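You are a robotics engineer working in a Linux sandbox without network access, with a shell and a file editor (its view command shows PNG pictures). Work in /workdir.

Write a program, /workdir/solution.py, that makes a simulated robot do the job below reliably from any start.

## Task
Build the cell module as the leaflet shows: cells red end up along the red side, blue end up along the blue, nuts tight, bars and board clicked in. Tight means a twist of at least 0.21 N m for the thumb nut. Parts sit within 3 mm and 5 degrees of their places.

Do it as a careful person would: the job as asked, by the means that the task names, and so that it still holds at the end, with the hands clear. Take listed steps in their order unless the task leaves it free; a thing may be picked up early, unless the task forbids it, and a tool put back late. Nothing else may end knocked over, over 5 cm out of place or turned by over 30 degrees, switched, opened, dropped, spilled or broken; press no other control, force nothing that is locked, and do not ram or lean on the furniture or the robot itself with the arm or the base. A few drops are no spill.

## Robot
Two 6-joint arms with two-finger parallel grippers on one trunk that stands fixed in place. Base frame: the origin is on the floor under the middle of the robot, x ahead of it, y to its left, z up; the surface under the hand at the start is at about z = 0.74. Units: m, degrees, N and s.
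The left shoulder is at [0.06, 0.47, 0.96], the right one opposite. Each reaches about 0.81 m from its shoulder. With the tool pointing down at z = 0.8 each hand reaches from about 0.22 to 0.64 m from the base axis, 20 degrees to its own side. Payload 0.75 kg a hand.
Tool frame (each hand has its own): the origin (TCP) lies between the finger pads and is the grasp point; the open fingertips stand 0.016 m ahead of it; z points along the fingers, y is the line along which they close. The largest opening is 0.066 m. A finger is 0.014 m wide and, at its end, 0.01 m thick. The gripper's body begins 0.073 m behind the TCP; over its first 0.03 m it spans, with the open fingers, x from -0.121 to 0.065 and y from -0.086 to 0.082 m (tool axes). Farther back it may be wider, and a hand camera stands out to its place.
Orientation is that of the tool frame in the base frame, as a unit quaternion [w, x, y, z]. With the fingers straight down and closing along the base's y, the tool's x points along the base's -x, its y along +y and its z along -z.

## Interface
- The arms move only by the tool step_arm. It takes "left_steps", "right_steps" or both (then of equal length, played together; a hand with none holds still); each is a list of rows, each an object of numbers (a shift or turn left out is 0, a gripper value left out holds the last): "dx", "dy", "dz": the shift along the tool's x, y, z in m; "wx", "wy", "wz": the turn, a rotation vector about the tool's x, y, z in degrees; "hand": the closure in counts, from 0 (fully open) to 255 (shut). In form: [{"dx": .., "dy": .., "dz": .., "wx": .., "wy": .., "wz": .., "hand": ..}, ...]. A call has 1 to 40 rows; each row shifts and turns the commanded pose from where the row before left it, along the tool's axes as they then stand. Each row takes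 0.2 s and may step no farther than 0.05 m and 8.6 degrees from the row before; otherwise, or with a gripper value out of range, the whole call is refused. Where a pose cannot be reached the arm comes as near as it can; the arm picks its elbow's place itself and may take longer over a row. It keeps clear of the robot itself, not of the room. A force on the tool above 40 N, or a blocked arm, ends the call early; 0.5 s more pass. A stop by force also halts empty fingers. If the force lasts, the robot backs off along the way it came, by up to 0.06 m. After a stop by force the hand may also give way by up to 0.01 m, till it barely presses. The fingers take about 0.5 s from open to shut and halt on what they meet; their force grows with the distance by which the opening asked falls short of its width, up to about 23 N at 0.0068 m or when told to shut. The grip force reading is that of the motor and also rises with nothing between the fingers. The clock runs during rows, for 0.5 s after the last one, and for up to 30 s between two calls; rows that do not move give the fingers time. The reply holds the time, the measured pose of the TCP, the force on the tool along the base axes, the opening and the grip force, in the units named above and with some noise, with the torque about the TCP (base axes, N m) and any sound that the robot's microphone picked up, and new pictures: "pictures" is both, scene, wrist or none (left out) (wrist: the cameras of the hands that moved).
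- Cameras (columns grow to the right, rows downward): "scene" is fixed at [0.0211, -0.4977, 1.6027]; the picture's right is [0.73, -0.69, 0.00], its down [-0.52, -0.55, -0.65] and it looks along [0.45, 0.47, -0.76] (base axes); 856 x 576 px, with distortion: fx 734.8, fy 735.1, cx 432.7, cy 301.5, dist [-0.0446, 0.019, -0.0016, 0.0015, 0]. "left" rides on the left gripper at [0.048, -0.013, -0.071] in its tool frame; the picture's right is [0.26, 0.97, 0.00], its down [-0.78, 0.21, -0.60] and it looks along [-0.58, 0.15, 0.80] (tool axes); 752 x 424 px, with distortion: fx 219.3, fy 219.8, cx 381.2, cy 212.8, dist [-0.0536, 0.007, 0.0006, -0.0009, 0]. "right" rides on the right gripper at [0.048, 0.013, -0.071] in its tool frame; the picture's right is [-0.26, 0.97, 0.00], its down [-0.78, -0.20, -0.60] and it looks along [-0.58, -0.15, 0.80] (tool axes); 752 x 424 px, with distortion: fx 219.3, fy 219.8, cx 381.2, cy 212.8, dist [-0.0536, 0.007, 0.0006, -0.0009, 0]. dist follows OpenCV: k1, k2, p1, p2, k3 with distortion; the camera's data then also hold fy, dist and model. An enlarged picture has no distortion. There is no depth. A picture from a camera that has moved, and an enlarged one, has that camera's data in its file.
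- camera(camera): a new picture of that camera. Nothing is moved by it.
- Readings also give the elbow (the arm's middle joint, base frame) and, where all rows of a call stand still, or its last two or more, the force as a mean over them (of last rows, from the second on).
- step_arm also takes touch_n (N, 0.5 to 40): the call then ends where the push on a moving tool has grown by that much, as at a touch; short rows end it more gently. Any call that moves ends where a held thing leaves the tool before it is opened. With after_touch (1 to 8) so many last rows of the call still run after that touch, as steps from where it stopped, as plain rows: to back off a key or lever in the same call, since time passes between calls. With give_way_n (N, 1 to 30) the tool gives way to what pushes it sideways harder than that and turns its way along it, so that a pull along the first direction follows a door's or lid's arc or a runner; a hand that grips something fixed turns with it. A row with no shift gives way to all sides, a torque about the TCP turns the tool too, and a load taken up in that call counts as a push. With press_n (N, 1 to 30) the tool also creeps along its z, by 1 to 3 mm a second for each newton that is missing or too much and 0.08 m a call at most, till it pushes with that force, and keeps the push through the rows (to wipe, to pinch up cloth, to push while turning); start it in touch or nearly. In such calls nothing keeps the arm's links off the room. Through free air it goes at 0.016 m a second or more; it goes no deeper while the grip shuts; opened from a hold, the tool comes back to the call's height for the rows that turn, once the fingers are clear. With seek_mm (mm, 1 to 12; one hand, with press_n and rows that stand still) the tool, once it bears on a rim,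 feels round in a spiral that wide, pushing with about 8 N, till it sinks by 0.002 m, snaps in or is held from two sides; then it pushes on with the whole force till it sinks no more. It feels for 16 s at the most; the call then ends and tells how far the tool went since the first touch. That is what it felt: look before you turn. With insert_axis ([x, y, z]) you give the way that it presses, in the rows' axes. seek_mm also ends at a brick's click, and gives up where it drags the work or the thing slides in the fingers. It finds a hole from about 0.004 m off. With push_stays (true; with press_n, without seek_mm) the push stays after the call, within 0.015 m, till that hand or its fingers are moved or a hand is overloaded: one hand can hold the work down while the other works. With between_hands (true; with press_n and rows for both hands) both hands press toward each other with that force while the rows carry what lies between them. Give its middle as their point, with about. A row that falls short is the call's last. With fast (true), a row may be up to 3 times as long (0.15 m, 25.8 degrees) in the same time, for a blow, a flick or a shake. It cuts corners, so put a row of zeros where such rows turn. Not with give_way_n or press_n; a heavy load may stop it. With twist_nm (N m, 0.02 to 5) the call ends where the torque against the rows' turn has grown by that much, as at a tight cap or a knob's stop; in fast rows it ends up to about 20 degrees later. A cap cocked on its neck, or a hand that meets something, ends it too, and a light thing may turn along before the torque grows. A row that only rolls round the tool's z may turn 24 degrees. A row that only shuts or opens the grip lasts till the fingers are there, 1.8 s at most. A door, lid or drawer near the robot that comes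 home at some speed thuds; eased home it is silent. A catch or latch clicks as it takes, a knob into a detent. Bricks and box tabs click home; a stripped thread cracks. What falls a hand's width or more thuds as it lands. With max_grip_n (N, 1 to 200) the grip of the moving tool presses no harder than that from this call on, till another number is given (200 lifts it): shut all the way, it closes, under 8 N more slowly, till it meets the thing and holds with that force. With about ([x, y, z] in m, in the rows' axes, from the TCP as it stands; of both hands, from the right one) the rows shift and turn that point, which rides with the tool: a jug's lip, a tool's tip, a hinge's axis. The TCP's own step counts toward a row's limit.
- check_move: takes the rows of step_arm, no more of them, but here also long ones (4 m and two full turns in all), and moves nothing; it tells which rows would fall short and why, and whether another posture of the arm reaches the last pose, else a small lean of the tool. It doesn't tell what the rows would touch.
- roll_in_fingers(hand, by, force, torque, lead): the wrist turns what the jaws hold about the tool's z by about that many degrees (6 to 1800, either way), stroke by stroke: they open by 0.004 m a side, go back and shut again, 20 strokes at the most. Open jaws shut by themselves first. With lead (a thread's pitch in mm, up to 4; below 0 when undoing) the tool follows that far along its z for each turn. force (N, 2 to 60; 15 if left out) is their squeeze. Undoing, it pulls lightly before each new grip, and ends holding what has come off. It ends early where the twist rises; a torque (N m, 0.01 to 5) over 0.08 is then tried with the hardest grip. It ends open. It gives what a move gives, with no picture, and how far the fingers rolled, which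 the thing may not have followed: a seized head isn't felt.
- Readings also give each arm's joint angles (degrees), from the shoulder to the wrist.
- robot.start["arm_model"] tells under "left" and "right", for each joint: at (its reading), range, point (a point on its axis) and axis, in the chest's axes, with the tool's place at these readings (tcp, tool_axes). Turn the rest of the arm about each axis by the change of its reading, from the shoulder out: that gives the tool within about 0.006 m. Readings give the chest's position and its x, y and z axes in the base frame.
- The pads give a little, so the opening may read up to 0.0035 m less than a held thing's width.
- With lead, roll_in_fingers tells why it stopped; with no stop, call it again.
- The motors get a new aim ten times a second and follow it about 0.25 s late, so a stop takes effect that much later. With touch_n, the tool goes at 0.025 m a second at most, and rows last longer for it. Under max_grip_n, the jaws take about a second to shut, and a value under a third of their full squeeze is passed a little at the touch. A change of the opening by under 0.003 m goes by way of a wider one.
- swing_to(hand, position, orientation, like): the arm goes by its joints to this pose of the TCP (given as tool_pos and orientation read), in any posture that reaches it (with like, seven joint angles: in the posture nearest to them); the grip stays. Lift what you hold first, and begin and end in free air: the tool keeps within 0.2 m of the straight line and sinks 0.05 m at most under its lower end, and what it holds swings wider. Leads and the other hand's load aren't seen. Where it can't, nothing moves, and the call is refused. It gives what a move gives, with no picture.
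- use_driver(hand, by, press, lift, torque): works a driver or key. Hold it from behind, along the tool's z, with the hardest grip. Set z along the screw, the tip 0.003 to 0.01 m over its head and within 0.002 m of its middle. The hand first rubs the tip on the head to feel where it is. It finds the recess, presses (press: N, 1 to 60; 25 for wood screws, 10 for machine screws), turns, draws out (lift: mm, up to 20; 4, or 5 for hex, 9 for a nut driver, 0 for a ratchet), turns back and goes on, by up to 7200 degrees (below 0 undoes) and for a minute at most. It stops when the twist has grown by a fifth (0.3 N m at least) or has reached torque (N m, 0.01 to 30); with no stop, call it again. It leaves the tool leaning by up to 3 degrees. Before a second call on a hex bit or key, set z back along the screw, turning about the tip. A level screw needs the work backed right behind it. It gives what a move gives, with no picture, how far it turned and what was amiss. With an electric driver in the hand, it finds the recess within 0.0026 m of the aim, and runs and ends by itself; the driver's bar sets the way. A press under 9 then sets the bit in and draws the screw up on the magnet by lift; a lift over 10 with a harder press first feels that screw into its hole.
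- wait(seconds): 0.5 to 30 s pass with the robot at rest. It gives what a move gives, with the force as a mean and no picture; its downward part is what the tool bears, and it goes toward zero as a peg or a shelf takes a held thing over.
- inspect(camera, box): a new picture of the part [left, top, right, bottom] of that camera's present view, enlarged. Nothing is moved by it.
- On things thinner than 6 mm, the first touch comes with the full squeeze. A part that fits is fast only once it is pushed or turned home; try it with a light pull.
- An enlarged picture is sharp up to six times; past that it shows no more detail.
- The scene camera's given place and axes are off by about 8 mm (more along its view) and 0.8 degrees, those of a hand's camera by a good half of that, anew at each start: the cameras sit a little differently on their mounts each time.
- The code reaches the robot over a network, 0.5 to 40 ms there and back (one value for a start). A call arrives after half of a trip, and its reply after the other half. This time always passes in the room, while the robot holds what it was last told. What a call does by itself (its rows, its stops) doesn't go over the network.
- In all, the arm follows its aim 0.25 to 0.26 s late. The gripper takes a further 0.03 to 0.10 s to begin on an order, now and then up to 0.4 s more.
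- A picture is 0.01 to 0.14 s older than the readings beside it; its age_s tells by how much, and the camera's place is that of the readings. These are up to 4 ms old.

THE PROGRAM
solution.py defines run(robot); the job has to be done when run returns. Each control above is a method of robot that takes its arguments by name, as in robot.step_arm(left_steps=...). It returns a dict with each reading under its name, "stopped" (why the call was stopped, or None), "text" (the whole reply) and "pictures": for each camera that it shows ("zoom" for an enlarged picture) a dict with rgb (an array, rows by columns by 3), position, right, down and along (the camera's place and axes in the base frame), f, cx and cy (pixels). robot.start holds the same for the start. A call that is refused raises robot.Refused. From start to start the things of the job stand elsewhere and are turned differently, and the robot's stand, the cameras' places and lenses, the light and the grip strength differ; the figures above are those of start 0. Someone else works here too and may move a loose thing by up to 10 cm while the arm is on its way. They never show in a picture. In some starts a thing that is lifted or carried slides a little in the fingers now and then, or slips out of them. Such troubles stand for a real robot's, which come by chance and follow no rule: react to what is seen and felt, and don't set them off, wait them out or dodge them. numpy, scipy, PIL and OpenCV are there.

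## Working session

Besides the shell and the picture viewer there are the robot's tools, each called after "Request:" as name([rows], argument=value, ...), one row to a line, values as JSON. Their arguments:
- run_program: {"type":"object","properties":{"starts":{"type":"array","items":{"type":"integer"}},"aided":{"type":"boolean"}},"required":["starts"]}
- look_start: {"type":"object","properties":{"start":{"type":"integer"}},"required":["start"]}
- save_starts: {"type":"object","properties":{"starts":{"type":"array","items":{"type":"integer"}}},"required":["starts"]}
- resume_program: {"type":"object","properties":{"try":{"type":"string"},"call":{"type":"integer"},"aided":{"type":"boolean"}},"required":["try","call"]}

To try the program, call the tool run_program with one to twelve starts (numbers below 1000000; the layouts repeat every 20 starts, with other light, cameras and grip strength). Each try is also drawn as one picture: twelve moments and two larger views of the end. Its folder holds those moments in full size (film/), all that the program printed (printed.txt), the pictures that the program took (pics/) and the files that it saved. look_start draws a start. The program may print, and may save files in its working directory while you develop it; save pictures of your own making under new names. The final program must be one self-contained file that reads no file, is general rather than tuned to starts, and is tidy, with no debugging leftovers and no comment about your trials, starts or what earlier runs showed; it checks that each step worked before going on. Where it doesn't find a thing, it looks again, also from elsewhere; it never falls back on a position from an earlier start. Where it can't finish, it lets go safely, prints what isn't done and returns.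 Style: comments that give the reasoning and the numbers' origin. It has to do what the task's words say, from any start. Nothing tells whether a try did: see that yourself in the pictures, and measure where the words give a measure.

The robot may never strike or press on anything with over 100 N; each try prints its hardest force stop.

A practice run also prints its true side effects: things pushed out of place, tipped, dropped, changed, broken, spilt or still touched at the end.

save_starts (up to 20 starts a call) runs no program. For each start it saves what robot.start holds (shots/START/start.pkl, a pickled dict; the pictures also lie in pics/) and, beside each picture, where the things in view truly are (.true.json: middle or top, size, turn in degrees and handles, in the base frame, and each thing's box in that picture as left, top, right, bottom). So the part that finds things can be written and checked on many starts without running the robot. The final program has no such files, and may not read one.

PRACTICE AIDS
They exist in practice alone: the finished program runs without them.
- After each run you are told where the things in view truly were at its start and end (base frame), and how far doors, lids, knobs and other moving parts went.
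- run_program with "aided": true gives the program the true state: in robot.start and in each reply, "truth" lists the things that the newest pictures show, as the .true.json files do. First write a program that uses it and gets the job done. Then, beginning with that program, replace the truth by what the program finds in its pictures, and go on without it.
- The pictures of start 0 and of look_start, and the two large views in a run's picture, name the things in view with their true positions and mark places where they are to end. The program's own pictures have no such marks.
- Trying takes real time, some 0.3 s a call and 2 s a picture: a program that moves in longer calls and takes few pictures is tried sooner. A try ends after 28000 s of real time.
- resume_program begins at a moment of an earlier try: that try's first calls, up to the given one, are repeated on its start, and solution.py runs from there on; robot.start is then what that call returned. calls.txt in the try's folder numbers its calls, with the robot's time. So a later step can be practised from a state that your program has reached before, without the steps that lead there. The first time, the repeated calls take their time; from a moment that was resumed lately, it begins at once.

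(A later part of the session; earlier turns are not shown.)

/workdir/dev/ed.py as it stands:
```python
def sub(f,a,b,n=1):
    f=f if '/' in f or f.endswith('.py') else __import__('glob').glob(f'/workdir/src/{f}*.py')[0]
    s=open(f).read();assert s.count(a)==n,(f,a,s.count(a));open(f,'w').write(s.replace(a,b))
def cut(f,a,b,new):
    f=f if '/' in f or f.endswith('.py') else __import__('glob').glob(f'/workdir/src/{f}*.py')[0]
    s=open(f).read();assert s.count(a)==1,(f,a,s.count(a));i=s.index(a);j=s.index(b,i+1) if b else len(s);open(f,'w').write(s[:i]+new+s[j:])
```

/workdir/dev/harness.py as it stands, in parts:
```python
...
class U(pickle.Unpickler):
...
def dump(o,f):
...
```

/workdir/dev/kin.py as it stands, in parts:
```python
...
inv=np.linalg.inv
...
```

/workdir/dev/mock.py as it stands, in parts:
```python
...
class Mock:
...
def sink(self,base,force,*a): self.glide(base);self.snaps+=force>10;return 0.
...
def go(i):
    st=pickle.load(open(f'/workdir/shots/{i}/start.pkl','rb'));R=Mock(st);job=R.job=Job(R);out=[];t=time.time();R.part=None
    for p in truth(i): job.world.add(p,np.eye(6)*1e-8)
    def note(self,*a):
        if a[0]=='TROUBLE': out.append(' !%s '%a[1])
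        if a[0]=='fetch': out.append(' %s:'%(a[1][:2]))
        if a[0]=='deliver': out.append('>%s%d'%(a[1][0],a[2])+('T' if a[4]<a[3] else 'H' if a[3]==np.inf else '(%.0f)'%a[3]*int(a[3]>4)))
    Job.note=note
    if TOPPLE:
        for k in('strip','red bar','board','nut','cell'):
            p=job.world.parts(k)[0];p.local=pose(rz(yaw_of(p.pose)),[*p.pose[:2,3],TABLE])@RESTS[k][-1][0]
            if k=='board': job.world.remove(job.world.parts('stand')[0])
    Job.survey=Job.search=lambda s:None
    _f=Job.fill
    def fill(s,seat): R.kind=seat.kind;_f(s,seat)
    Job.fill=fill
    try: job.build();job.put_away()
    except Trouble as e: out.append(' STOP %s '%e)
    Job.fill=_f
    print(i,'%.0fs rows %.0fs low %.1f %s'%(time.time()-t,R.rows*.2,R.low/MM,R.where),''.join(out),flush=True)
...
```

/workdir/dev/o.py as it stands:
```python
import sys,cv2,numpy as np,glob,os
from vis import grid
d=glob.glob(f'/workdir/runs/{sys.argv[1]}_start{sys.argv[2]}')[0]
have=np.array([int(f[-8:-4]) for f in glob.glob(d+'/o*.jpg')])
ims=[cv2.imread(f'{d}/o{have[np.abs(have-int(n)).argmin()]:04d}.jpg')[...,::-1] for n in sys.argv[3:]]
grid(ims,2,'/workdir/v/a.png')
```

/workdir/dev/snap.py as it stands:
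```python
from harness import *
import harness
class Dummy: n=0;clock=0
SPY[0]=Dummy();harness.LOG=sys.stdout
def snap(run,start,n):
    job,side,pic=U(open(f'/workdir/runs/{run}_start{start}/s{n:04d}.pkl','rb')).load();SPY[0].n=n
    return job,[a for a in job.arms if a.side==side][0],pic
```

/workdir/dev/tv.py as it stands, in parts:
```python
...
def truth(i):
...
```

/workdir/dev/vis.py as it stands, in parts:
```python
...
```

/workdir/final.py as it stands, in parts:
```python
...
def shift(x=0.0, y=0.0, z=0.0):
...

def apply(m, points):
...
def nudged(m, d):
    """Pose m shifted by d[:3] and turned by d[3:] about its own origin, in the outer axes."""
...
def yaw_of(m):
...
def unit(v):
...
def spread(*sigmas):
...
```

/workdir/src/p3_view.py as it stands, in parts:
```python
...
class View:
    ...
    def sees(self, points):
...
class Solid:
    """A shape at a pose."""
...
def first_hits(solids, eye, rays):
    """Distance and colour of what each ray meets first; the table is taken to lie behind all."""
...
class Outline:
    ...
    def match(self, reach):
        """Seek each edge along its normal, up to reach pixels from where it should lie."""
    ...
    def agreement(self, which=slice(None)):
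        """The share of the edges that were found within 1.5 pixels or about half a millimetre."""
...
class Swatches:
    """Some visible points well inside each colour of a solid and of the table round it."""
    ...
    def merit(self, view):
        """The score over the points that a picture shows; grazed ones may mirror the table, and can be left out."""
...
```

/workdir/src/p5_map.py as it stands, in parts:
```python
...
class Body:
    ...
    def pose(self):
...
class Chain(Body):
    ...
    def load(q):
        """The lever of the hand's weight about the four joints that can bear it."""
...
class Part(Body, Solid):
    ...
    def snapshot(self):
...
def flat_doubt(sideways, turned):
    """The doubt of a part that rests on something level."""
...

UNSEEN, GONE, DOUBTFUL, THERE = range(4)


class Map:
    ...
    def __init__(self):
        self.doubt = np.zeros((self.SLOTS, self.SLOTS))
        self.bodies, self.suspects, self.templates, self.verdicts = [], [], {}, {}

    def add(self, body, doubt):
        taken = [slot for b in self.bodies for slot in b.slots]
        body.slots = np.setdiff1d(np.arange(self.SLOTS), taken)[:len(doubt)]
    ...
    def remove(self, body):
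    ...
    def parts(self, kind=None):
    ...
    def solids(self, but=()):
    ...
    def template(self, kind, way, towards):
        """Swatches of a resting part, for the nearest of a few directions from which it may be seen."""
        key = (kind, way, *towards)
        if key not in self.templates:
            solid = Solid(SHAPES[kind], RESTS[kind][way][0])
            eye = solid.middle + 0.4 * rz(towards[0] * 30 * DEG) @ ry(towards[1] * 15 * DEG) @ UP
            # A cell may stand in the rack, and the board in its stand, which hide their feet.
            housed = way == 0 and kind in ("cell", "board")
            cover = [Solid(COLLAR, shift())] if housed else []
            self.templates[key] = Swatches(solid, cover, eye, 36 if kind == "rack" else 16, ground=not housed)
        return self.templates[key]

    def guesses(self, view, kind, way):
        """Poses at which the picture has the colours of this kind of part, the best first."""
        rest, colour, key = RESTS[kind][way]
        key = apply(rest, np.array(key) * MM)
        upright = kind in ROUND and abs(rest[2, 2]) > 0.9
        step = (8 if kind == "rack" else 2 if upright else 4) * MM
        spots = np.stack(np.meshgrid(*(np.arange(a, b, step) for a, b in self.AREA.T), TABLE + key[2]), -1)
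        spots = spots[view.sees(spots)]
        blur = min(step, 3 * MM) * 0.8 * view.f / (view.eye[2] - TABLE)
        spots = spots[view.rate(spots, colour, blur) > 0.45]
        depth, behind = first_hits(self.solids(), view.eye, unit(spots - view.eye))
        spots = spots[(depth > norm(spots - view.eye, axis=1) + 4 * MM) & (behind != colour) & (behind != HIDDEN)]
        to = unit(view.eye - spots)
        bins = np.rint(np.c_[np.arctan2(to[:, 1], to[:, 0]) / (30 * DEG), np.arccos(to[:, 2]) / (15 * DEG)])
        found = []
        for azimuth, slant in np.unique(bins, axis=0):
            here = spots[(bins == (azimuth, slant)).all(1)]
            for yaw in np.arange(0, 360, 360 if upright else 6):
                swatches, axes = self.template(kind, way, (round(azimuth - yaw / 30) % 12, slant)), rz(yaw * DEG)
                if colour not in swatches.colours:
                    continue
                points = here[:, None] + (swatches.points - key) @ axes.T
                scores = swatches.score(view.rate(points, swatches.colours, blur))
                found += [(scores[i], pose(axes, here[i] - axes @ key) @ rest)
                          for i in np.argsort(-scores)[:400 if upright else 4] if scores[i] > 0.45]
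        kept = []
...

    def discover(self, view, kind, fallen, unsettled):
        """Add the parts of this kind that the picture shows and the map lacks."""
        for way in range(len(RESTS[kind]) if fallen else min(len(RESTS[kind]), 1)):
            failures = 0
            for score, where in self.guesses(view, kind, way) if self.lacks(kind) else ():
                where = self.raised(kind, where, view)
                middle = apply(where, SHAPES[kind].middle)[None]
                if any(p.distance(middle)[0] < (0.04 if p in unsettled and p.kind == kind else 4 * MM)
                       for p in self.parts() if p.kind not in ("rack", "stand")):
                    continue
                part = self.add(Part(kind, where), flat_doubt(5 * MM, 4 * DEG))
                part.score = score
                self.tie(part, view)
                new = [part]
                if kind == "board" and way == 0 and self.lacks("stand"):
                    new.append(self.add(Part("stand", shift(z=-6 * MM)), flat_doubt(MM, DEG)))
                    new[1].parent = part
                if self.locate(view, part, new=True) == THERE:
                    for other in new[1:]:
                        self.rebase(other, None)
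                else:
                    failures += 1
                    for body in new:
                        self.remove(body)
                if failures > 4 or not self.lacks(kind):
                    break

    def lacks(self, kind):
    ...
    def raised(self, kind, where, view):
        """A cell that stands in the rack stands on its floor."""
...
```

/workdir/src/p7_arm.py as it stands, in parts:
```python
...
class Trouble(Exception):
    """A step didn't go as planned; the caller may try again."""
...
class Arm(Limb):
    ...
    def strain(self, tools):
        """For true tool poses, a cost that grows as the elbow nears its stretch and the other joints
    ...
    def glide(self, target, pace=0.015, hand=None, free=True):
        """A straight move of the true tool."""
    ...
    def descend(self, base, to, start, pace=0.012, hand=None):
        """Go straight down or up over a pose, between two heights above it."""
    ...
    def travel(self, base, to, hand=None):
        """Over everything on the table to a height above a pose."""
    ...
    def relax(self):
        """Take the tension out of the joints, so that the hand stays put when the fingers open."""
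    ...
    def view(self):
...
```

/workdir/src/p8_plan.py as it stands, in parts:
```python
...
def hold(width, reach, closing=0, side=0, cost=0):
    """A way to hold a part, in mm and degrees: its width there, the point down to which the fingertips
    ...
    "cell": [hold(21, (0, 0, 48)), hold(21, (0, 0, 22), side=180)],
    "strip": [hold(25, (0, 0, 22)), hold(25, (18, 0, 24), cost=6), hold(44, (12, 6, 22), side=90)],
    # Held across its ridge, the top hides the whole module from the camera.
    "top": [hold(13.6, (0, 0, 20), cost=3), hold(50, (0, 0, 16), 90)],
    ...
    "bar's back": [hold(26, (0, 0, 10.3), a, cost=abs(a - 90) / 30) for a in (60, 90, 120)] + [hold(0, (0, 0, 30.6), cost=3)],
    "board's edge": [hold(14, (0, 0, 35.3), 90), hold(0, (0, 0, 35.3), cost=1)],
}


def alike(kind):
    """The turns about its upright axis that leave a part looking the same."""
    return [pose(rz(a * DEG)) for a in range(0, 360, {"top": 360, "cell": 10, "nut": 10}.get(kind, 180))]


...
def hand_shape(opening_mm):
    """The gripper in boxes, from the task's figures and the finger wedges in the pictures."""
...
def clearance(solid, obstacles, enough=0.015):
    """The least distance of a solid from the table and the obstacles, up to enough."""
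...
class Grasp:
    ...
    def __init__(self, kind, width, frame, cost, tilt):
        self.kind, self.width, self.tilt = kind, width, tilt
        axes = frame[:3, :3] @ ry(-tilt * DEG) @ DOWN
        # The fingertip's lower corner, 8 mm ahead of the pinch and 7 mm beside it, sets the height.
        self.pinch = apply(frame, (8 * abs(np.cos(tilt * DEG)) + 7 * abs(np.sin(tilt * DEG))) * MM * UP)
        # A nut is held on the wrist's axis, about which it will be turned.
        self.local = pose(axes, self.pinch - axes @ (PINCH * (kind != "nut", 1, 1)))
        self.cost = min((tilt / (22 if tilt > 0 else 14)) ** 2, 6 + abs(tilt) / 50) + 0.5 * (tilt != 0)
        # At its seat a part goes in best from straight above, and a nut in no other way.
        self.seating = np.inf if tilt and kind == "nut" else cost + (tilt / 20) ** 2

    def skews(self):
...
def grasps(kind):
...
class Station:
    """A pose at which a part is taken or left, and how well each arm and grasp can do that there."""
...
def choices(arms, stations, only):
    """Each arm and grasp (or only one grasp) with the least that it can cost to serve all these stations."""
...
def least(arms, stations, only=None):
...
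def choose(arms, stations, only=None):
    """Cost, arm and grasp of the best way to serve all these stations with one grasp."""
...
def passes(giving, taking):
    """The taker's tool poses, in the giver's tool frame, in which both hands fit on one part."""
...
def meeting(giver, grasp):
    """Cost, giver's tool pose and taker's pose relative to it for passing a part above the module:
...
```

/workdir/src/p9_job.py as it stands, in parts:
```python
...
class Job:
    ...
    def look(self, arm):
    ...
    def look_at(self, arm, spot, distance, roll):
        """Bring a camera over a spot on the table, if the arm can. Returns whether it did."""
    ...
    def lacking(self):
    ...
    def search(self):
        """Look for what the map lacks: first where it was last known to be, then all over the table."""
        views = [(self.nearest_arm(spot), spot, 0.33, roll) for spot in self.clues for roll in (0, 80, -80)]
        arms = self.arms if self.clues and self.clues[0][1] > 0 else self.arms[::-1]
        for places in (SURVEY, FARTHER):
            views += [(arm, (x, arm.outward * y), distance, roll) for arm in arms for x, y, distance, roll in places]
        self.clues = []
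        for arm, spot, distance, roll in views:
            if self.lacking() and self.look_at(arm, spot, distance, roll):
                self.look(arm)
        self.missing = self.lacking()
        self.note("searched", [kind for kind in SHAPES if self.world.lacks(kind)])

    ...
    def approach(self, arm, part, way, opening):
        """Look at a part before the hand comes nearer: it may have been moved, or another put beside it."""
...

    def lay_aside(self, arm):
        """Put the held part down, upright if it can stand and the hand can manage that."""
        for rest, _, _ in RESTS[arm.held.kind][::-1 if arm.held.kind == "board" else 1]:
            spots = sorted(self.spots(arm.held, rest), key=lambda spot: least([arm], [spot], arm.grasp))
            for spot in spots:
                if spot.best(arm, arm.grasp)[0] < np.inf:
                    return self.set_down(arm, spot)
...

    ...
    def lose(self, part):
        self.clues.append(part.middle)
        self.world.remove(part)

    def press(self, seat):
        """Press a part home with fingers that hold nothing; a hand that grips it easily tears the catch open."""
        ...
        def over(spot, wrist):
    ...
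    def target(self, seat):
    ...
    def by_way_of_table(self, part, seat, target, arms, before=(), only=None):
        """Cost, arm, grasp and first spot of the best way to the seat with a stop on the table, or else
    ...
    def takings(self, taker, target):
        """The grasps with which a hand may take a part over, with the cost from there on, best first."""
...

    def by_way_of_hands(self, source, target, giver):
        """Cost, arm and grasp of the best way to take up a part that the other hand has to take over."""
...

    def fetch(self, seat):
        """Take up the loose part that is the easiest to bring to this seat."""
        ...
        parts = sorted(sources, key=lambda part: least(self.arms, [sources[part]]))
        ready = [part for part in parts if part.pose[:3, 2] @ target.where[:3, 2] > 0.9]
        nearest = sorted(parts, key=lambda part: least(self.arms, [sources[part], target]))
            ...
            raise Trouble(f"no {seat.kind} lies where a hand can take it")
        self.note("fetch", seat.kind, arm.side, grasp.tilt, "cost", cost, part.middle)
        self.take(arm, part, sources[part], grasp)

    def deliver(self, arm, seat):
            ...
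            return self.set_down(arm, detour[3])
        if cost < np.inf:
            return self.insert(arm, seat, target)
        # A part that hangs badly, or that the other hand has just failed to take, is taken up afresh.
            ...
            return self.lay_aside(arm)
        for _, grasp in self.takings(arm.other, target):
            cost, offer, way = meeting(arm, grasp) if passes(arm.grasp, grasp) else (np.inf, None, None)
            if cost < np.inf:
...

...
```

```bash
cd /workdir; grep -E "#61[2-9]|#62" runs/023_start50/spy.txt | cut -c1-200; python dev/o.py 023 50 614 618 621 499; cp v/a.png v/b.png; python dev/o.py 023 53 31 33; ls runs/023_start50/film | head -20
```

```text
  #62 t=142 step_arm r 9  [0.3796, -0.1089, 0.9486] F [0.2, 0.4, -6.5] w 0.0304 
  #612 t=1026 step_arm r 1  [0.6414, -0.3046, 0.7636] F [-21.6, -6.2, 4.2] w 0.0289 
  #613 t=1028 step_arm r 5  [0.6409, -0.3048, 0.7896] F [1.0, 0.7, -8.0] w 0.0289 
  #615 t=1032 step_arm r 11  [0.6411, -0.3042, 0.9562] F [-21.3, -6.0, -5.3] w 0.0001 heard: thud / stopped in row 11 (right hand): the held thing left the tool; the commanded pose is now the measured
  #616 t=1033 step_arm r 1  [0.6411, -0.3042, 0.9563] F [-22.0, -6.0, -4.5] w 0.0001 
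  #617 t=1035 step_arm r 8  [0.5955, -0.3093, 1.0003] F [19.8, 6.4, 2.3] w 0.0657 
  #619 t=1038 step_arm r 8  [0.7079, -0.1888, 0.9683] F [-24.0, -13.1, -3.2] w 0.0657 
  #620 t=1040 step_arm r 6  [0.7109, -0.1857, 0.8839] F [1.7, 2.2, 4.4] w 0.0657 
  #622 t=1042 step_arm r 5  [0.7103, -0.1873, 0.9552] F [-23.7, -11.7, -3.0] w 0.0657 
  #623 t=1050 step_arm r 39  [0.2713, -0.4313, 1.0246] F [9.0, 2.7, 3.5] w 0.0657 
00_0s.png
01_52s.png
02_81s.png
03_128s.png
04_182s.png
05_264s.png
06_337s.png
07_468s.png
08_647s.png
09_845s.png
10_939s.png
11_1051s.png
```

View /workdir/v/b.png

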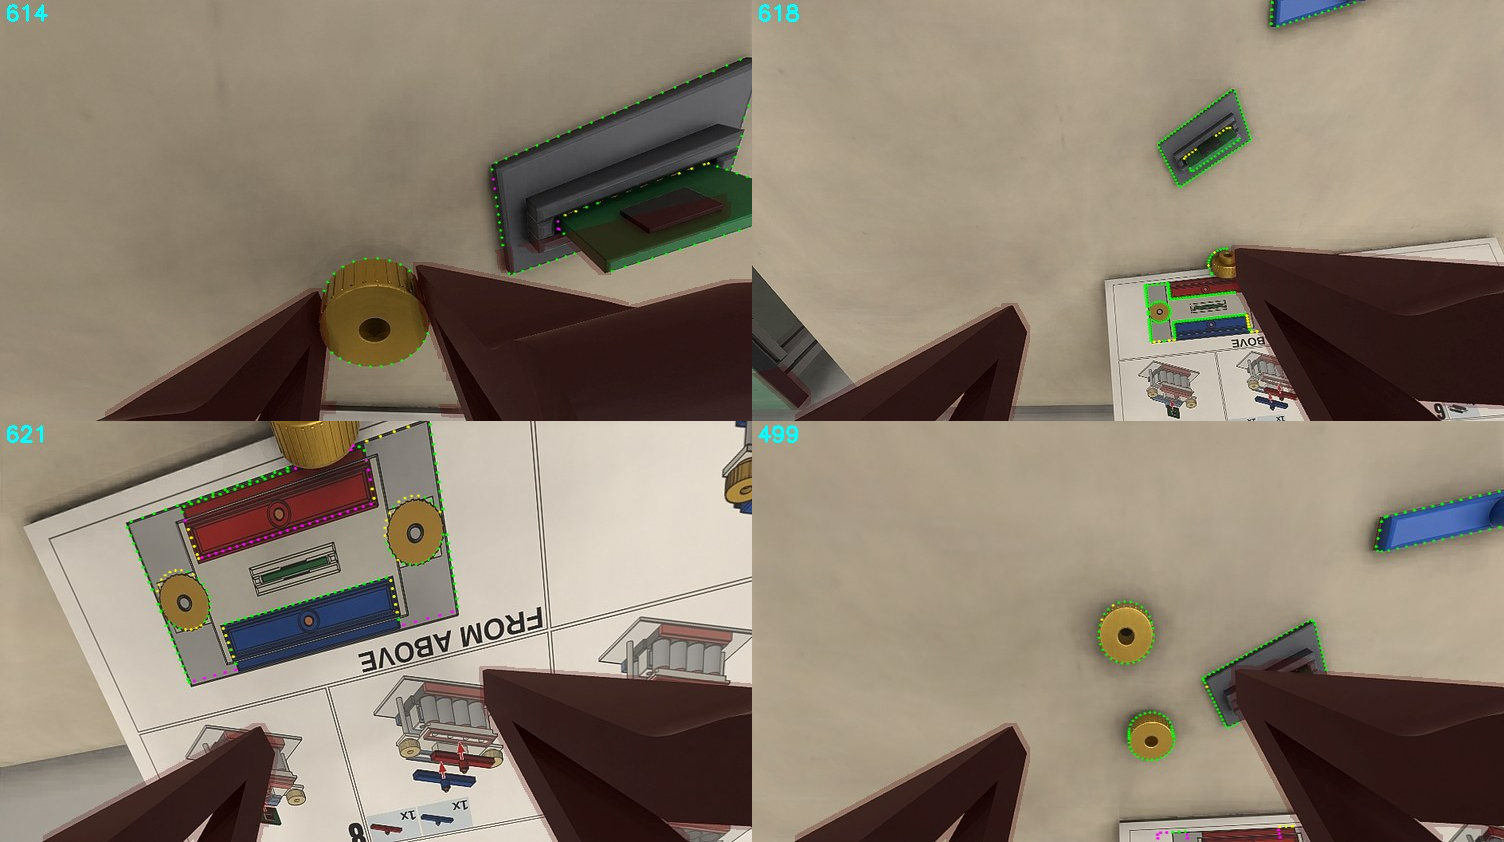

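View /workdir/v/a.png

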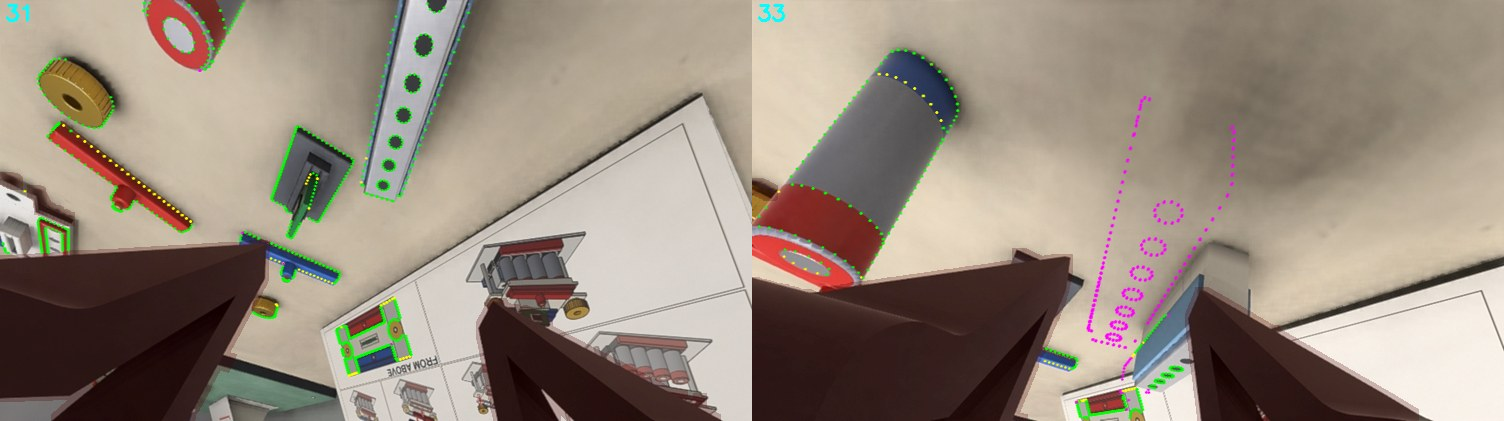

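```bash
cd /workdir; cat > /tmp/a.py <<'E'
import glob,re
for d in sorted(glob.glob('runs/0[12]*_start*')):
    try: L=open(d+'/log.txt').read().split('\n')
    except: continue
    last=None
    for i,l in enumerate(L):
        m=re.search(r'fetch ([a-z ]+) (left|right) (\S+) cost (\S+) \((.*)\)',l)
        if m: last=m
        if 'TROUBLE' in l and re.search('no longer|slipped|left the tool',l) and last:
            nxt=next((m for m in (re.search(r'fetch ([a-z ]+) (left|right) (\S+) cost (\S+) \((.*)\)',x) for x in L[i:]) if m),None)
            prev=[x.split()[2] for x in L[max(i-6,0):i] if re.match(r'\d+ t=',x)][-1:]
            print(d[5:],'MOVED' if 'longer' in l else 'SLIP ',last[1],prev,last[5],'->',nxt and (nxt[5],nxt[3],nxt[4]))
E
python /tmp/a.py; grep -h "slid" runs/02[23]_*/log.txt | cut -c1-100 | head -30
```

```text
011_start1 MOVED cell ['fetch'] 342.7 444.2 775.1 -> ('409.5 54.7 774.9', '0', '1.708')
011_start14 MOVED strip ['fetch'] 559.5 53.2 762.1 -> ('583.9 -6.0 762.0', '46', '12.9')
011_start5 MOVED cell ['fetch'] 545.2 221.9 775.1 -> ('347.6 132.9 780.1', '0', '4.248')
011_start5 MOVED cell ['fetch'] 341.2 -0.7 775.1 -> ('347.1 182.2 780.0', '0', '4.102')
011_start5 MOVED cell ['fetch'] 340.7 -0.6 775.0 -> None
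011_start6 MOVED cell ['fetch'] 584.6 -33.0 774.9 -> None
020_start13 MOVED nut ['fetch'] 645.5 -261.9 749.2 -> ('719.2 -323.0 749.3', '24', '6.275')
020_start3 MOVED strip ['fetch'] 490.8 -29.6 762.0 -> ('475.4 -67.6 762.1', '0', '1.083')
021_start8 SLIP  cell ['deliver'] 422.8 311.3 775.2 -> ('447.1 177.3 779.8', '0', '7.13')
021_start8 SLIP  top ['deliver'] 460.5 -439.2 756.0 -> ('464.7 -438.3 755.8', '0', '1.158')
022_start22 MOVED top ['fetch'] 433.5 -319.6 756.0 -> ('358.9 -377.7 755.9', '0', '0.3924')
022_start23 SLIP  strip ['deliver'] 549.6 66.9 761.9 -> ('350.7 -68.5 762.0', '0', '0.4123')
022_start25 MOVED strip ['fetch'] 570.4 24.7 762.1 -> ('579.0 -27.8 762.1', '46', '10.04')
022_start34 MOVED top ['fetch'] 334.3 -404.4 756.3 -> ('358.1 -330.9 755.7', '0', '0.3874')
022_start36 MOVED strip ['fetch'] 596.4 130.7 762.3 -> ('536.5 181.1 762.1', '0', '1.264')
022_start37 MOVED top ['fetch'] 365.7 -388.4 756.0 -> ('319.6 -463.7 755.9', '0', '2.158')
022_start39 MOVED strip ['fetch'] 278.1 639.3 751.0 -> ('278.4 148.7 762.0', '-16', '4.143')
022_start39 SLIP  cell ['took'] 376.6 150.4 779.9 -> ('381.7 250.1 780.0', '0', '5.543')
023_start44 SLIP  cell ['deliver'] 341.3 -27.6 775.0 -> ('318.0 -64.5 750.4', '90', '15.98')
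023_start50 SLIP  nut ['deliver'] 644.2 -294.8 749.1 -> ('715.0 -181.4 749.2', '40', '22.9')
023_start51 SLIP  cell ['deliver'] 341.5 57.3 775.2 -> ('489.1 240.6 780.0', '-8', '2.926')
023_start52 SLIP  cell ['took'] 307.3 283.1 775.1 -> ('410.1 232.8 780.0', '0', '7.082')
023_start52 SLIP  nut ['took'] 543.0 -268.5 749.4 -> ('535.0 -281.2 749.2', '0', '0.1534')
023_start53 MOVED strip ['fetch'] 619.1 60.4 762.0 -> None
023_start56 SLIP  cell ['took'] 342.4 284.4 780.3 -> ('387.6 225.6 779.8', '0', '7.134')
023_start59 SLIP  strip ['deliver'] 278.5 149.1 762.0 -> ('299.8 116.0 751.0', '16', '12.19')
023_start59 SLIP  cell ['took'] 341.9 59.2 775.2 -> ('340.3 60.5 775.0', '8', '2.187')
290 t=483 slid? [-1.0 0.3 0.9|0.2 0.6 -0.0] False
300 t=492 slid? [0.5 0.4 15.7|-0.5 0.0 0.0] True
303 t=501 slid? [0.5 0.4 15.7|-0.5 0.0 0.0] False
317 t=526 slid? [0.5 0.4 15.7|-0.5 0.0 0.0] False
331 t=550 slid? [0.5 0.4 15.7|-0.5 0.0 0.0] False
345 t=573 slid? [0.5 0.4 15.7|-0.5 0.0 0.0] False
359 t=596 slid? [0.5 0.4 15.7|-0.5 0.0 0.0] False
176 t=315 slid? [-1.2 -0.3 -0.7|0.2 -0.3 -0.0] False
893 t=1430 slid? [-3.0 -0.1 -2.3|0.1 -1.6 0.1] False
146 t=258 slid? [0.0 0.4 0.5|-0.4 0.1 0.0] False
207 t=355 slid? [-1.6 0.4 -0.5|-0.4 -0.2 -0.0] False
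267 t=455 slid? [-0.1 0.3 -0.4|-0.2 -0.1 -0.0] False
369 t=623 slid? [-1.0 0.3 0.4|0.2 -0.2 -0.0] False
384 t=638 slid? [-1.0 0.4 0.3|0.3 0.1 -0.0] False
399 t=653 slid? [-0.9 0.4 0.0|0.3 0.3 -0.0] False
445 t=737 slid? [0.1 0.3 -0.2|0.3 -0.1 0.0] False
929 t=1408 slid? [0.9 -0.1 1.8|0.5 -1.5 0.2] False
142 t=274 slid? [-0.1 0.5 -0.2|-0.4 -0.4 0.0] False
174 t=322 slid? [-0.4 0.3 -1.3|-0.3 -0.7 0.0] False
832 t=1310 slid? [1.9 -0.0 -0.1|0.2 0.7 0.1] False
202 t=356 slid [2.5 -1.4 15.2|1.2 -1.0 -0.2]
254 t=428 slid [0.7 0.0 1.7|0.5 1.8 -0.2]
```

```bash
cd /workdir/dev; cat tv.py | head -40; cat > t17.py <<'E'
from snap import *
import glob
out={}
for d in sorted(glob.glob('/workdir/runs/02[0-3]_start*')):
    run,start=d.split('/')[-1].split('_start');fs=sorted(glob.glob(d+'/ck*.pkl'))
    if not fs: continue
    job=U(open(fs[0],'rb')).load()
    for p in job.world.parts('leaflet'):
        out[int(start)%20]=p.pose
        if run=='023' or run=='022': print(run,start,apply(p.pose,[(-.21,0,0),(.21,0,0)])[:,:2].round(3).tolist())
print(sorted(out));pickle.dump(out,open('leaf.pkl','wb'))
E
python t17.py
```

```text
import sys;sys.path.insert(0,'/workdir/dev')
import pickle,json,time,copy
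import core
from core import *
from vis import grid,loadpic
import kin
NAME={'black cell holder':'holder','round cell':'cell','cooling strip':'strip','white top holder':'top','thumb nut':'nut','red collector bar':'red bar','blue collector bar':'blue bar','green monitor board':'board','cell rack':'rack'}
def truth(i):
    Th=json.load(open(f'/workdir/shots/{i%20}/pics/000_scene.true.json'))['things'];P=[]
    for t in Th:
        k=NAME.get(t['name'])
        if k: P.append(Part(k,pose(rz(t['yaw']*DEG),[*t['centre'][:2],t['foot_top_z'][0]])))
        if k=='board': P.append(Part('stand',P[-1].pose@shift(0,0,-.006)))
    r=[p for p in P if p.kind=='cell' and p.pose[2,3]>.743]
    R=r[0].pose[:3,:3];u=np.array([p.pose[:3,3] for p in r])@R
    if not any(p.kind=='rack' for p in P):
        x=u[:,0].min()+.075 if np.ptp(u[:,0])>.14 else u[:,0].min()+(.075 if np.ptp(u[:,0])>.09 else .025)
        P.append(Part('rack',pose(R,R@[x,u[:,1].min()+.0275,.74])))
    return P
def marks(o):
    if not len(o.points) or not hasattr(o,'weights'): return np.zeros((0,3))
    m=o.misses()[0]
    return np.c_[o.view.project(apply(o.solid.pose,o.points)),np.where(o.weights>0,np.where(abs(m)<1.5,0,1),2)]
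def draw(view,M,scale=1):
    im=view.rgb.copy();im[view.free==0]=im[view.free==0]//2+(60,0,0)
    if scale!=1: im=cv2.resize(im,None,fx=scale,fy=scale,interpolation=cv2.INTER_CUBIC)
    for m in M:
        for x,y,c in m: cv2.circle(im,(int(((x+.5)*scale-.5)*16),int(((y+.5)*scale-.5)*16)),12,[(0,255,0),(255,255,0),(255,0,255)][int(c)],-1,cv2.LINE_AA,4)
    return im
def compare(parts,T):
    out=[];A=[];B=[]
    for p in parts:
        c=[t for t in T if t.kind==p.kind]
        if c:
            t=min(c,key=lambda t:norm(t.pose[:2,3]-p.pose[:2,3]));out.append((p,t))
            if norm(t.pose[:2,3]-p.pose[:2,3])<.04 and p.kind not in('rack','stand'): A.append(complex(*p.pose[:2,3]));B.append(complex(*t.pose[:2,3]))
    A,B=np.array(A),np.array(B);r=np.sum((B-B.mean())*np.conj(A-A.mean()));r/=abs(r)+1e-20
    return ' '.join('%s:%.1f'%(p.kind,1e3*abs((complex(*p.pose[:2,3])-A.mean())*r+B.mean()-complex(*t.pose[:2,3]))) for p,t in out)+' | gauge %.1fmm %.2fdeg'%(1e3*abs(A.mean()-B.mean()),np.angle(r)/DEG)
022 21 [[0.634, 0.232], [0.679, -0.186]]
022 22 [[0.745, 0.164], [0.735, -0.256]]
022 23 [[0.687, 0.187], [0.684, -0.233]]
022 24 [[0.764, 0.086], [0.697, -0.328]]
022 25 [[0.682, 0.028], [0.74, -0.388]]
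022 26 [[0.778, 0.083], [0.692, -0.328]]
022 28 [[0.717, 0.097], [0.725, -0.323]]
022 34 [[0.723, 0.023], [0.74, -0.396]]
022 36 [[0.679, 0.065], [0.625, -0.352]]
022 37 [[0.713, 0.136], [0.604, -0.27]]
022 38 [[0.684, 0.162], [0.735, -0.255]]
022 39 [[0.71, 0.185], [0.679, -0.234]]
023 43 [[0.687, 0.187], [0.693, -0.233]]
023 44 [[0.78, 0.091], [0.706, -0.322]]
023 47 [[0.668, 0.019], [0.628, -0.399]]
023 50 [[0.685, 0.096], [0.742, -0.32]]
023 51 [[0.692, 0.175], [0.74, -0.243]]
023 52 [[0.657, 0.21], [0.691, -0.209]]
023 53 [[0.748, 0.129], [0.732, -0.291]]
023 55 [[0.654, 0.083], [0.678, -0.336]]
023 56 [[0.683, 0.065], [0.63, -0.351]]
023 57 [[0.719, 0.131], [0.604, -0.273]]
023 59 [[0.703, 0.181], [0.685, -0.239]]
023 62 [[0.759, 0.153], [0.736, -0.267]]
[0, 1, 2, 3, 4, 5, 6, 7, 8, 9, 10, 11, 12, 13, 14, 15, 16, 17, 18, 19]
```

```bash
cd /workdir/dev; cat > t18.py <<'E'
"""how often can a part not be picked after a random move of 4-10 cm?"""
from tv import *
import collections,sys
LEAF=pickle.load(open('leaf.pkl','rb'));rng=np.random.default_rng(0)
N=collections.Counter();F=collections.Counter();bad=[]
ORDER=['strip','cell','top','nut','red bar','blue bar','board']
class R: pass
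for i in range(int(sys.argv[1]),20,2):
    r=R();r.start=pickle.load(open(f'/workdir/shots/{i}/start.pkl','rb'));job=Job(r)
    P=truth(i)+[Part('leaflet',LEAF[i])]
    for p in P:
        if p.kind not in ORDER or p.pose[2,3]>.743 and p.kind=='cell': continue
        others=[q.snapshot() for q in P if q is not p and (q.kind not in ORDER or ORDER.index(q.kind)>=ORDER.index(p.kind)) and not(p.kind=='board' and q.kind=='stand')]
        for k in range(8):
            a=rng.uniform(0,2*np.pi);d=rng.uniform(.04,.1);w=nudged(p.pose,np.r_[d*np.cos(a),d*np.sin(a),0,0,0,rng.uniform(-.1,.1)])
            body=Solid(SHAPES['stand'],w@shift(z=-.006)) if p.kind=='board' else Solid(p.shape,w)
            if clearance(body,others)<.008 or w[0,3]<.23 or (inv(LEAF[i])@w)[2,3]<0 and abs((inv(LEAF[i])@w)[0,3])<.22: continue
            c=choose(job.arms,[Station(p.kind,w,others+[body]*(p.kind=='board'),picking=True)])
            N[p.kind]+=1
            if c[0]==np.inf:
                F[p.kind]+=1;free=choose(job.arms,[Station(p.kind,w,[],picking=True)])[0]
                print(i,p.kind,w[:2,3].round(3),round(yaw_of(w)/DEG),'reach %.3f'%min(norm((w[:3,3]-x.shoulder)[:2]) for x in job.arms),'gap %.0f'%(clearance(body,others,.05)*1e3),'alone %.1f'%free,flush=True);bad.append((i,p.kind,w))
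print({k:(F[k],N[k]) for k in N});pickle.dump(bad,open('/tmp/bad%s.pkl'%sys.argv[1],'wb'))
E
(python t18.py 0 > /tmp/m0.txt 2>&1 &); python t18.py 1; sleep 10; cat /tmp/m0.txt
```

```text
13 strip [0.68  0.023] 107 reach 0.765 gap 38 alone inf
{'cell': (0, 162), 'top': (0, 60), 'nut': (0, 108), 'red bar': (0, 70), 'blue bar': (0, 58), 'board': (0, 71), 'strip': (1, 53)}
0 strip [0.615 0.064] 37 reach 0.688 gap 50 alone inf
0 strip [0.592 0.032] 48 reach 0.689 gap 38 alone 4.7
2 cell [0.727 0.013] 161 reach 0.809 gap 14 alone inf
2 nut [ 0.685 -0.08 ] 124 reach 0.737 gap 46 alone inf
2 nut [ 0.642 -0.011] 126 reach 0.741 gap 50 alone inf
2 nut [ 0.665 -0.037] 132 reach 0.744 gap 50 alone inf
4 nut [ 0.712 -0.102] -147 reach 0.749 gap 18 alone inf
4 board [0.679 0.011] -100 reach 0.771 gap 50 alone inf
4 board [0.681 0.002] -109 reach 0.778 gap 50 alone inf
6 cell [ 0.681 -0.008] 65 reach 0.774 gap 50 alone inf
6 cell [ 0.679 -0.034] 59 reach 0.757 gap 50 alone inf
{'cell': (3, 157), 'strip': (2, 50), 'top': (0, 59), 'nut': (4, 114), 'red bar': (0, 61), 'blue bar': (0, 67), 'board': (2, 61)}
```

```bash
cd /workdir; cp -r src old/src_023; cat > /tmp/e.py <<'E'
from ed import *
# ---- tumbled parts
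sub('p5','''UNSEEN, GONE, DOUBTFUL, THERE = range(4)
''','''# The doubt of a first guess at a part that may lie at any slant.
SLANTED = spread(5 * MM, 5 * MM, 8 * MM, *[10 * DEG] * 3)
UNSEEN, GONE, DOUBTFUL, THERE = range(4)


@functools.cache
def ways_to_lie(kind):
    """The rests of a kind, and after them slants some 22 degrees apart, for a part that leans on something."""
    shape, ways, around = SHAPES[kind], list(RESTS[kind]), 2 * np.pi if kind == "top" else np.pi
    for tilt in np.linspace(0, np.pi, 9):
        count = 1 if kind in ROUND else int(np.sin(tilt) * around / (22 * DEG)) + 1
        for side in np.arange(count) * around / count:
            rest = pose(rx(tilt) @ rz(side))
            solid = Solid(shape, shift(z=-apply(rest, shape.points)[:, 2].min()) @ rest)
            seen = Swatches(solid, [], solid.middle + 0.4 * UP, 40)
            colour = max((colour for _, colour, _ in RESTS[kind]), key=list(seen.colours).count)
            points = apply(inv(solid.pose), seen.points[seen.colours == colour]) / MM
            if len(points):
                ways.append((solid.pose, colour, points[norm(points - points.mean(0), axis=1).argmin()]))
    return ways
''')
sub('p5','''        self.bodies, self.suspects, self.templates, self.verdicts = [], [], {}, {}
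''','''        self.bodies, self.suspects, self.templates, self.verdicts = [], [], {}, {}
        # The kinds of which a part has been dropped or can't be found, and may lie anyhow.
        self.tumbled = set()
''')
sub('p5','Solid(SHAPES[kind], RESTS[kind][way][0])','Solid(SHAPES[kind], ways_to_lie(kind)[way][0])')
cut('p5','''        rest, colour, key = RESTS[kind][way]
''','''        blur = min(step''','''        rest, colour, key = ways_to_lie(kind)[way]
        key, slanted = apply(rest, np.array(key) * MM), way >= len(RESTS[kind])
        upright = kind in ROUND and abs(rest[2, 2]) > 0.99
        step = (8 if kind == "rack" else 2 if upright else 4) * MM
        spots = np.stack(np.meshgrid(*(np.arange(a, b, step) for a, b in self.AREA.T), TABLE + key[2]), -1)
        spots = spots[view.sees(spots)]
        if slanted:
            spots = np.concatenate([spots, self.piled(spots)])
''')
sub('p5','''360 if upright else 6):''','''360 if upright else 12 if slanted else 6):''')
cut('p5','''    def discover(self, view, kind, fallen, unsettled):''','''                where = self.raised''','''    def piled(self, spots):
        """Those of the spots that have a part under them, raised by its height there."""
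        sky = np.array([0.5, 0, 50.0])
        rays = unit(spots - sky)
        depth = first_hits([p for p in self.parts() if p.kind != "leaflet"], sky, rays)[0]
        under = depth < np.inf
        return spots[under] + np.outer(sky[2] + rays[under, 2] * depth[under] - TABLE, UP)

    def slanted_guesses(self, view, kind):
        """Poses at any slant. Colours tell those apart poorly, so the likeliest are ranked by their edges."""
        others, ranked = self.solids(), []
        found = [guess for way in range(len(RESTS[kind]), len(ways_to_lie(kind)))
                 for guess in itertools.islice(self.guesses(view, kind, way), 2)]
        for _, where in sorted(found, key=first, reverse=True)[:16]:
            outline = fit(view, Solid(SHAPES[kind], where), SLANTED, others)[0]
            solid = outline.solid
            if len(outline.points) >= FEWEST_EDGES and apply(solid.pose, solid.shape.points)[:, 2].min() > TABLE - 0.012:
                ranked.append((outline.agreement() + Swatches(solid, others, view.eye, 30).merit(view), solid.pose))
        return sorted(ranked, key=first, reverse=True)

    def discover(self, view, kind, fallen, unsettled):
        """Add the parts of this kind that the picture shows and the map lacks."""
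        rests = len(RESTS[kind])
        for way in range(rests + (kind in self.tumbled) if fallen else 1):
            if not self.lacks(kind):
                break
            failures, slanted = 0, way == rests
            for score, where in self.slanted_guesses(view, kind) if slanted else self.guesses(view, kind, way):
''')
sub('p5','''                where = self.raised(kind, where, view)
''','''                where = where if slanted else self.raised(kind, where, view)
''')
sub('p5','''Part(kind, where), flat_doubt(5 * MM, 4 * DEG))''','''Part(kind, where), SLANTED if slanted else flat_doubt(5 * MM, 4 * DEG))''')
# ---- holds
sub('p8','''    "strip": [hold(25, (0, 0, 22)), hold(25, (18, 0, 24), cost=6), hold(44, (12, 6, 22), side=90)],
''','''    "strip": [hold(25, (0, 0, 22)), hold(25, (18, 0, 24), cost=6), hold(25, (36, 0, 22), cost=np.inf),
              hold(44, (12, 6, 22), side=90)],
''')
sub('p8','''    "board's edge": [hold(14, (0, 0, 35.3), 90), hold(0, (0, 0, 35.3), cost=1)],
''','''    "board's edge": [hold(14, (0, 0, 35.3), 90), hold(0, (0, 0, 35.3), cost=1)],
    "point": [hold(0, (0, 0, 0))],
''')
sub('p8','''{"top": 360, "cell": 10, "nut": 10}''','''{"top": 360, "cell": 10, "nut": 10, "point": 10}''')
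sub('p8','''+ 0.5 * (tilt != 0)
''','''+ 0.5 * (tilt != 0)
        # A part held far from its middle may droop.
        self.cost += (frame[0, 3] / 0.014) ** 2
''')
# ---- job
sub('p9','''        self.clues.append(part.middle)
        self.world.remove(part)
''','''        self.clues.append(part.middle)
        self.world.tumbled.add(part.kind)
        self.world.remove(part)
''')
sub('p9','''        for arm, spot, distance, roll in views:
            if self.lacking() and self.look_at(arm, spot, distance, roll):
                self.look(arm)
''','''        for n, (arm, spot, distance, roll) in enumerate(views):
            if self.lacking() and self.look_at(arm, spot, distance, roll):
                self.look(arm)
                if n >= 2:
                    self.world.tumbled |= {kind for kind in HOLDS if kind in SHAPES and self.world.lacks(kind)}
''')
sub('p9','''    def lay_aside(self, arm):''','''    def shove(self, part):
        """Where no grasp is to be had, put the shut fingertips on a part and drag it to where one is."""
        others, crown = self.world.solids(but=[part]), apply(part.pose, part.shape.skin)
        crown = crown[crown[:, 2] > crown[:, 2].max() - 2 * MM]
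        points = [crown.mean(0)] + [crown[norm(crown - arm.shoulder, axis=1).argmin()] for arm in self.arms]
        stations = [Station("point", shift(*0.7 * point + 0.3 * points[0]), others) for point in points]
        cost, arm, grasp, station = min((choose(self.arms, [s]) + (s,) for s in stations), key=first)
        if cost == np.inf:
            raise Trouble(f"the {part.kind} lies where no hand can touch it")
        tool, room, moves = station.best(arm, grasp)[1], clearance(part, others), []
        for angle in np.arange(0, 360, 20) * DEG:
            way = [shift(*rz(angle)[:, 0] * length) for length in (0.01, 0.025, 0.04)]
            rooms = [clearance(Solid(part.shape, m @ part.pose), others, 0.04) for m in way]
            hand = Solid(hand_shape(0), way[-1] @ tool)
            if min(rooms) >= min(room, 3 * MM) and clearance(hand, others):
                moves.append((arm.strain(hand.pose) - 100 * sum(rooms), way[-1]))
        cost, move = min(moves, key=first, default=(np.inf, None))
        if cost == np.inf:
            raise Trouble(f"the {part.kind} is hemmed in")
        way = inv(part.pose) @ tool
        self.note("shove", part.kind, arm.side, grasp.tilt, part.middle, move[:3, 3])
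        arm.travel(tool, 0.07, hand=WIDEST)
        self.approach(arm, part, way, 4 * MM)
        arm.descend(part.pose @ way, 0.008, 0.07, hand=0)
        arm.sink(part.pose @ way, 2)
        arm.glide(shift(z=-2 * MM) @ move @ arm.tool.pose, pace=0.003, free=False)
        arm.relax()
        arm.descend(arm.tool.pose, 0.035, 0, pace=0.006)
        part.local = move @ part.local
        self.lose(part)

    def lay_aside(self, arm):''')
cut('p9','''    def by_way_of_hands(self, source, target, giver):''','''    def fetch(self, seat):''','''    def relays(self, giver, giving, target):
        """Those takings that can follow a grasp; failing them, grasps from which the giver can take it back."""
        yield from ((cost, grasp) for cost, grasp in self.takings(giver.other, target) if passes(giving, grasp))
        backs = self.takings(giver, target)
        for grasp in sorted(grasps(target.kind), key=lambda grasp: grasp.cost):
            if passes(giving, grasp):
                yield from itertools.islice(((cost + grasp.cost + 2 * DETOUR, grasp) for cost, back in backs
                                             if passes(grasp, back)), 1)

    def by_way_of_hands(self, source, target, giver):
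        """Cost, arm and grasp of the best way to take up a part that the other hand has to take over."""
        best, rest = (np.inf, None, None), choose(self.arms, [target])[0] + 2 * DETOUR
        for bound, _, grasp in sorted(choices([giver], [source], None), key=first):
            cost = grasp.cost + source.best(giver, grasp)[0] if bound + rest < best[0] else np.inf
            if cost + rest < best[0]:
                onward = next(self.relays(giver, grasp, target), [np.inf])[0]
                best = min(best, (cost + onward + 2 * DETOUR, giver, grasp), key=first)
        return best

''')
cut('p9','''        ready = [part for part in parts''','''        self.note("fetch"''','''        upness = {part: part.pose[:3, 2] @ target.where[:3, 2] for part in parts}
        nearest = sorted(parts, key=lambda part: least(self.arms, [sources[part], target]))
        routes = [choose(self.arms, [sources[part], target]) + (part,) for part in nearest[:3]]
        for n, part in enumerate([part for part in parts if upness[part] > 0.3][:3]):
            if min(map(first, routes)) > choose(self.arms, [target])[0] + DETOUR + 2 + 10 * n:
                routes.append(self.by_way_of_table(part, seat, target, self.arms, [sources[part]])[:3] + (part,))
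        for part in [part for part in parts if upness[part] < 0.98][:3]:
            routes += [self.by_way_of_hands(sources[part], target, arm) + (part,) for arm in self.arms]
        cost, arm, grasp, part = min(routes, key=first, default=(np.inf, None, None, None))
        if not parts:
            raise Trouble(f"no {seat.kind} is to be seen")
        if cost == np.inf:
            return self.shove(parts[0])
''')
cut('p9','''        for _, grasp in self.takings(arm.other, target):
''','''            if cost < np.inf:
                return self.hand_over''','''        for _, grasp in self.relays(arm, arm.grasp, target):
            cost, offer, way = meeting(arm, grasp)
''')
E
PYTHONPATH=dev python /tmp/e.py; cd dev; (TOPPLE=1 python mock.py 0 1 2 3 > /tmp/m0.txt 2>&1 &) ; (python mock.py 2 4 13 5; python - <<'E'
from tv import *
for k in RESTS:
    if k in HOLDS: t=time.time();print(k,len(ways_to_lie(k)),round(time.time()-t,1))
E
); sleep 30; cat /tmp/m0.txt
```

```text
2 30s rows 594s low 1000.0   st:>l24T st:>r0 ce:>l16 ce:>l24(5) ce:>l0T ce:>r0 ce:>l0T ce:>r0 ce:>l0H>r0 ce:>l0H>r0 ce:>l0H>r0 ce:>r52H>l0T ce:>r0 to:>r0 nu:>r8T nu:>r0 nu:>r40T nu:>r0 re:>r0 bl:>r0 bo:>r8
4 32s rows 654s low 1000.0   st:>l-16 ce:>l0 ce:>l0 ce:>l0 ce:>l0 ce:>l0H>r-16(4) ce:>l0H>r0T ce:>l0 ce:>l0H>r0T ce:>l0 ce:>l8H>r0T ce:>l0 to:>r16 nu:>r0T nu:>l16T nu:>l0 nu:>r32T nu:>l0 re:>r8 bl:>r24(4) bo:>l40(9)
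13 39s rows 505s low 1000.0   st:>l40T st:>l0 ce:>l0 ce:>l0 ce:>l0 ce:>l0 ce:>l0H>r24 ce:>l0H>r16 ce:>l0H>r8 ce:>l16H>r0 to:>r24(4) nu:>l32T nu:>l0 nu:>r16T nu:>r0 re:>r16(5) bl:>r24(5) bo:>r40(9)
5 34s rows 552s low 1000.0   st:>l32T st:>r32T st:>r0 ce:>r16 ce:>l16T ce:>r16 ce:>r24(5) ce:>l16T ce:>r16 ce:>l0H>r0 ce:>l0H>r0 ce:>l0H>r0 ce:>l0H>r0 to:>r0 nu:>r0 nu:>r0 re:>r0 bl:>r8 bo:>r8
top 60 0.5
strip 49 0.2
red bar 47 0.2
blue bar 47 0.2
board 49 0.1
nut 11 0.0
cell 12 0.0
0 45s rows 578s low 1000.0   st:>l24H st:>l0H>r24T st:>r0 ce:>r16 ce:>l16 ce:>l8 ce:>l0 ce:>l0H>r0 ce:>l0H>r0 ce:>r16H>l0 ce:>l90H>r0 to:>r0 nu:>r0 nu:>r0H>l0 re:>r0H>l0T re:>l16 bl:>r0 bo:>r0H>l8
1 41s rows 588s low 1000.0   st:>r0H st:>r0H>l24T st:>l0 ce:>l0 ce:>l0 ce:>l0 ce:>l0 ce:>l0H>r16 ce:>l0H>r8 ce:>l0H>r8 ce:>l-90H>r0 to:>r8 nu:>r32T nu:>l0 nu:>l0H>r0 re:>r24H>l0 bl:>r16 bo:>r16H>l0
2 38s rows 745s low 1000.0   st:>l0H st:>l0H>r24T st:>r0 ce:>l16 ce:>l24(5) ce:>l0T ce:>r0 ce:>l0T ce:>r0 ce:>l0H>r0 ce:>l0H>r0 ce:>l-90H>r0 ce:>r52H>l0T ce:>r0 to:>r0 nu:>r8T nu:>r0 nu:>r40H>l0T nu:>r0 re:>r0H>l0T re:>r0 bl:>r0 bo:>r0H>l-32(12)
```

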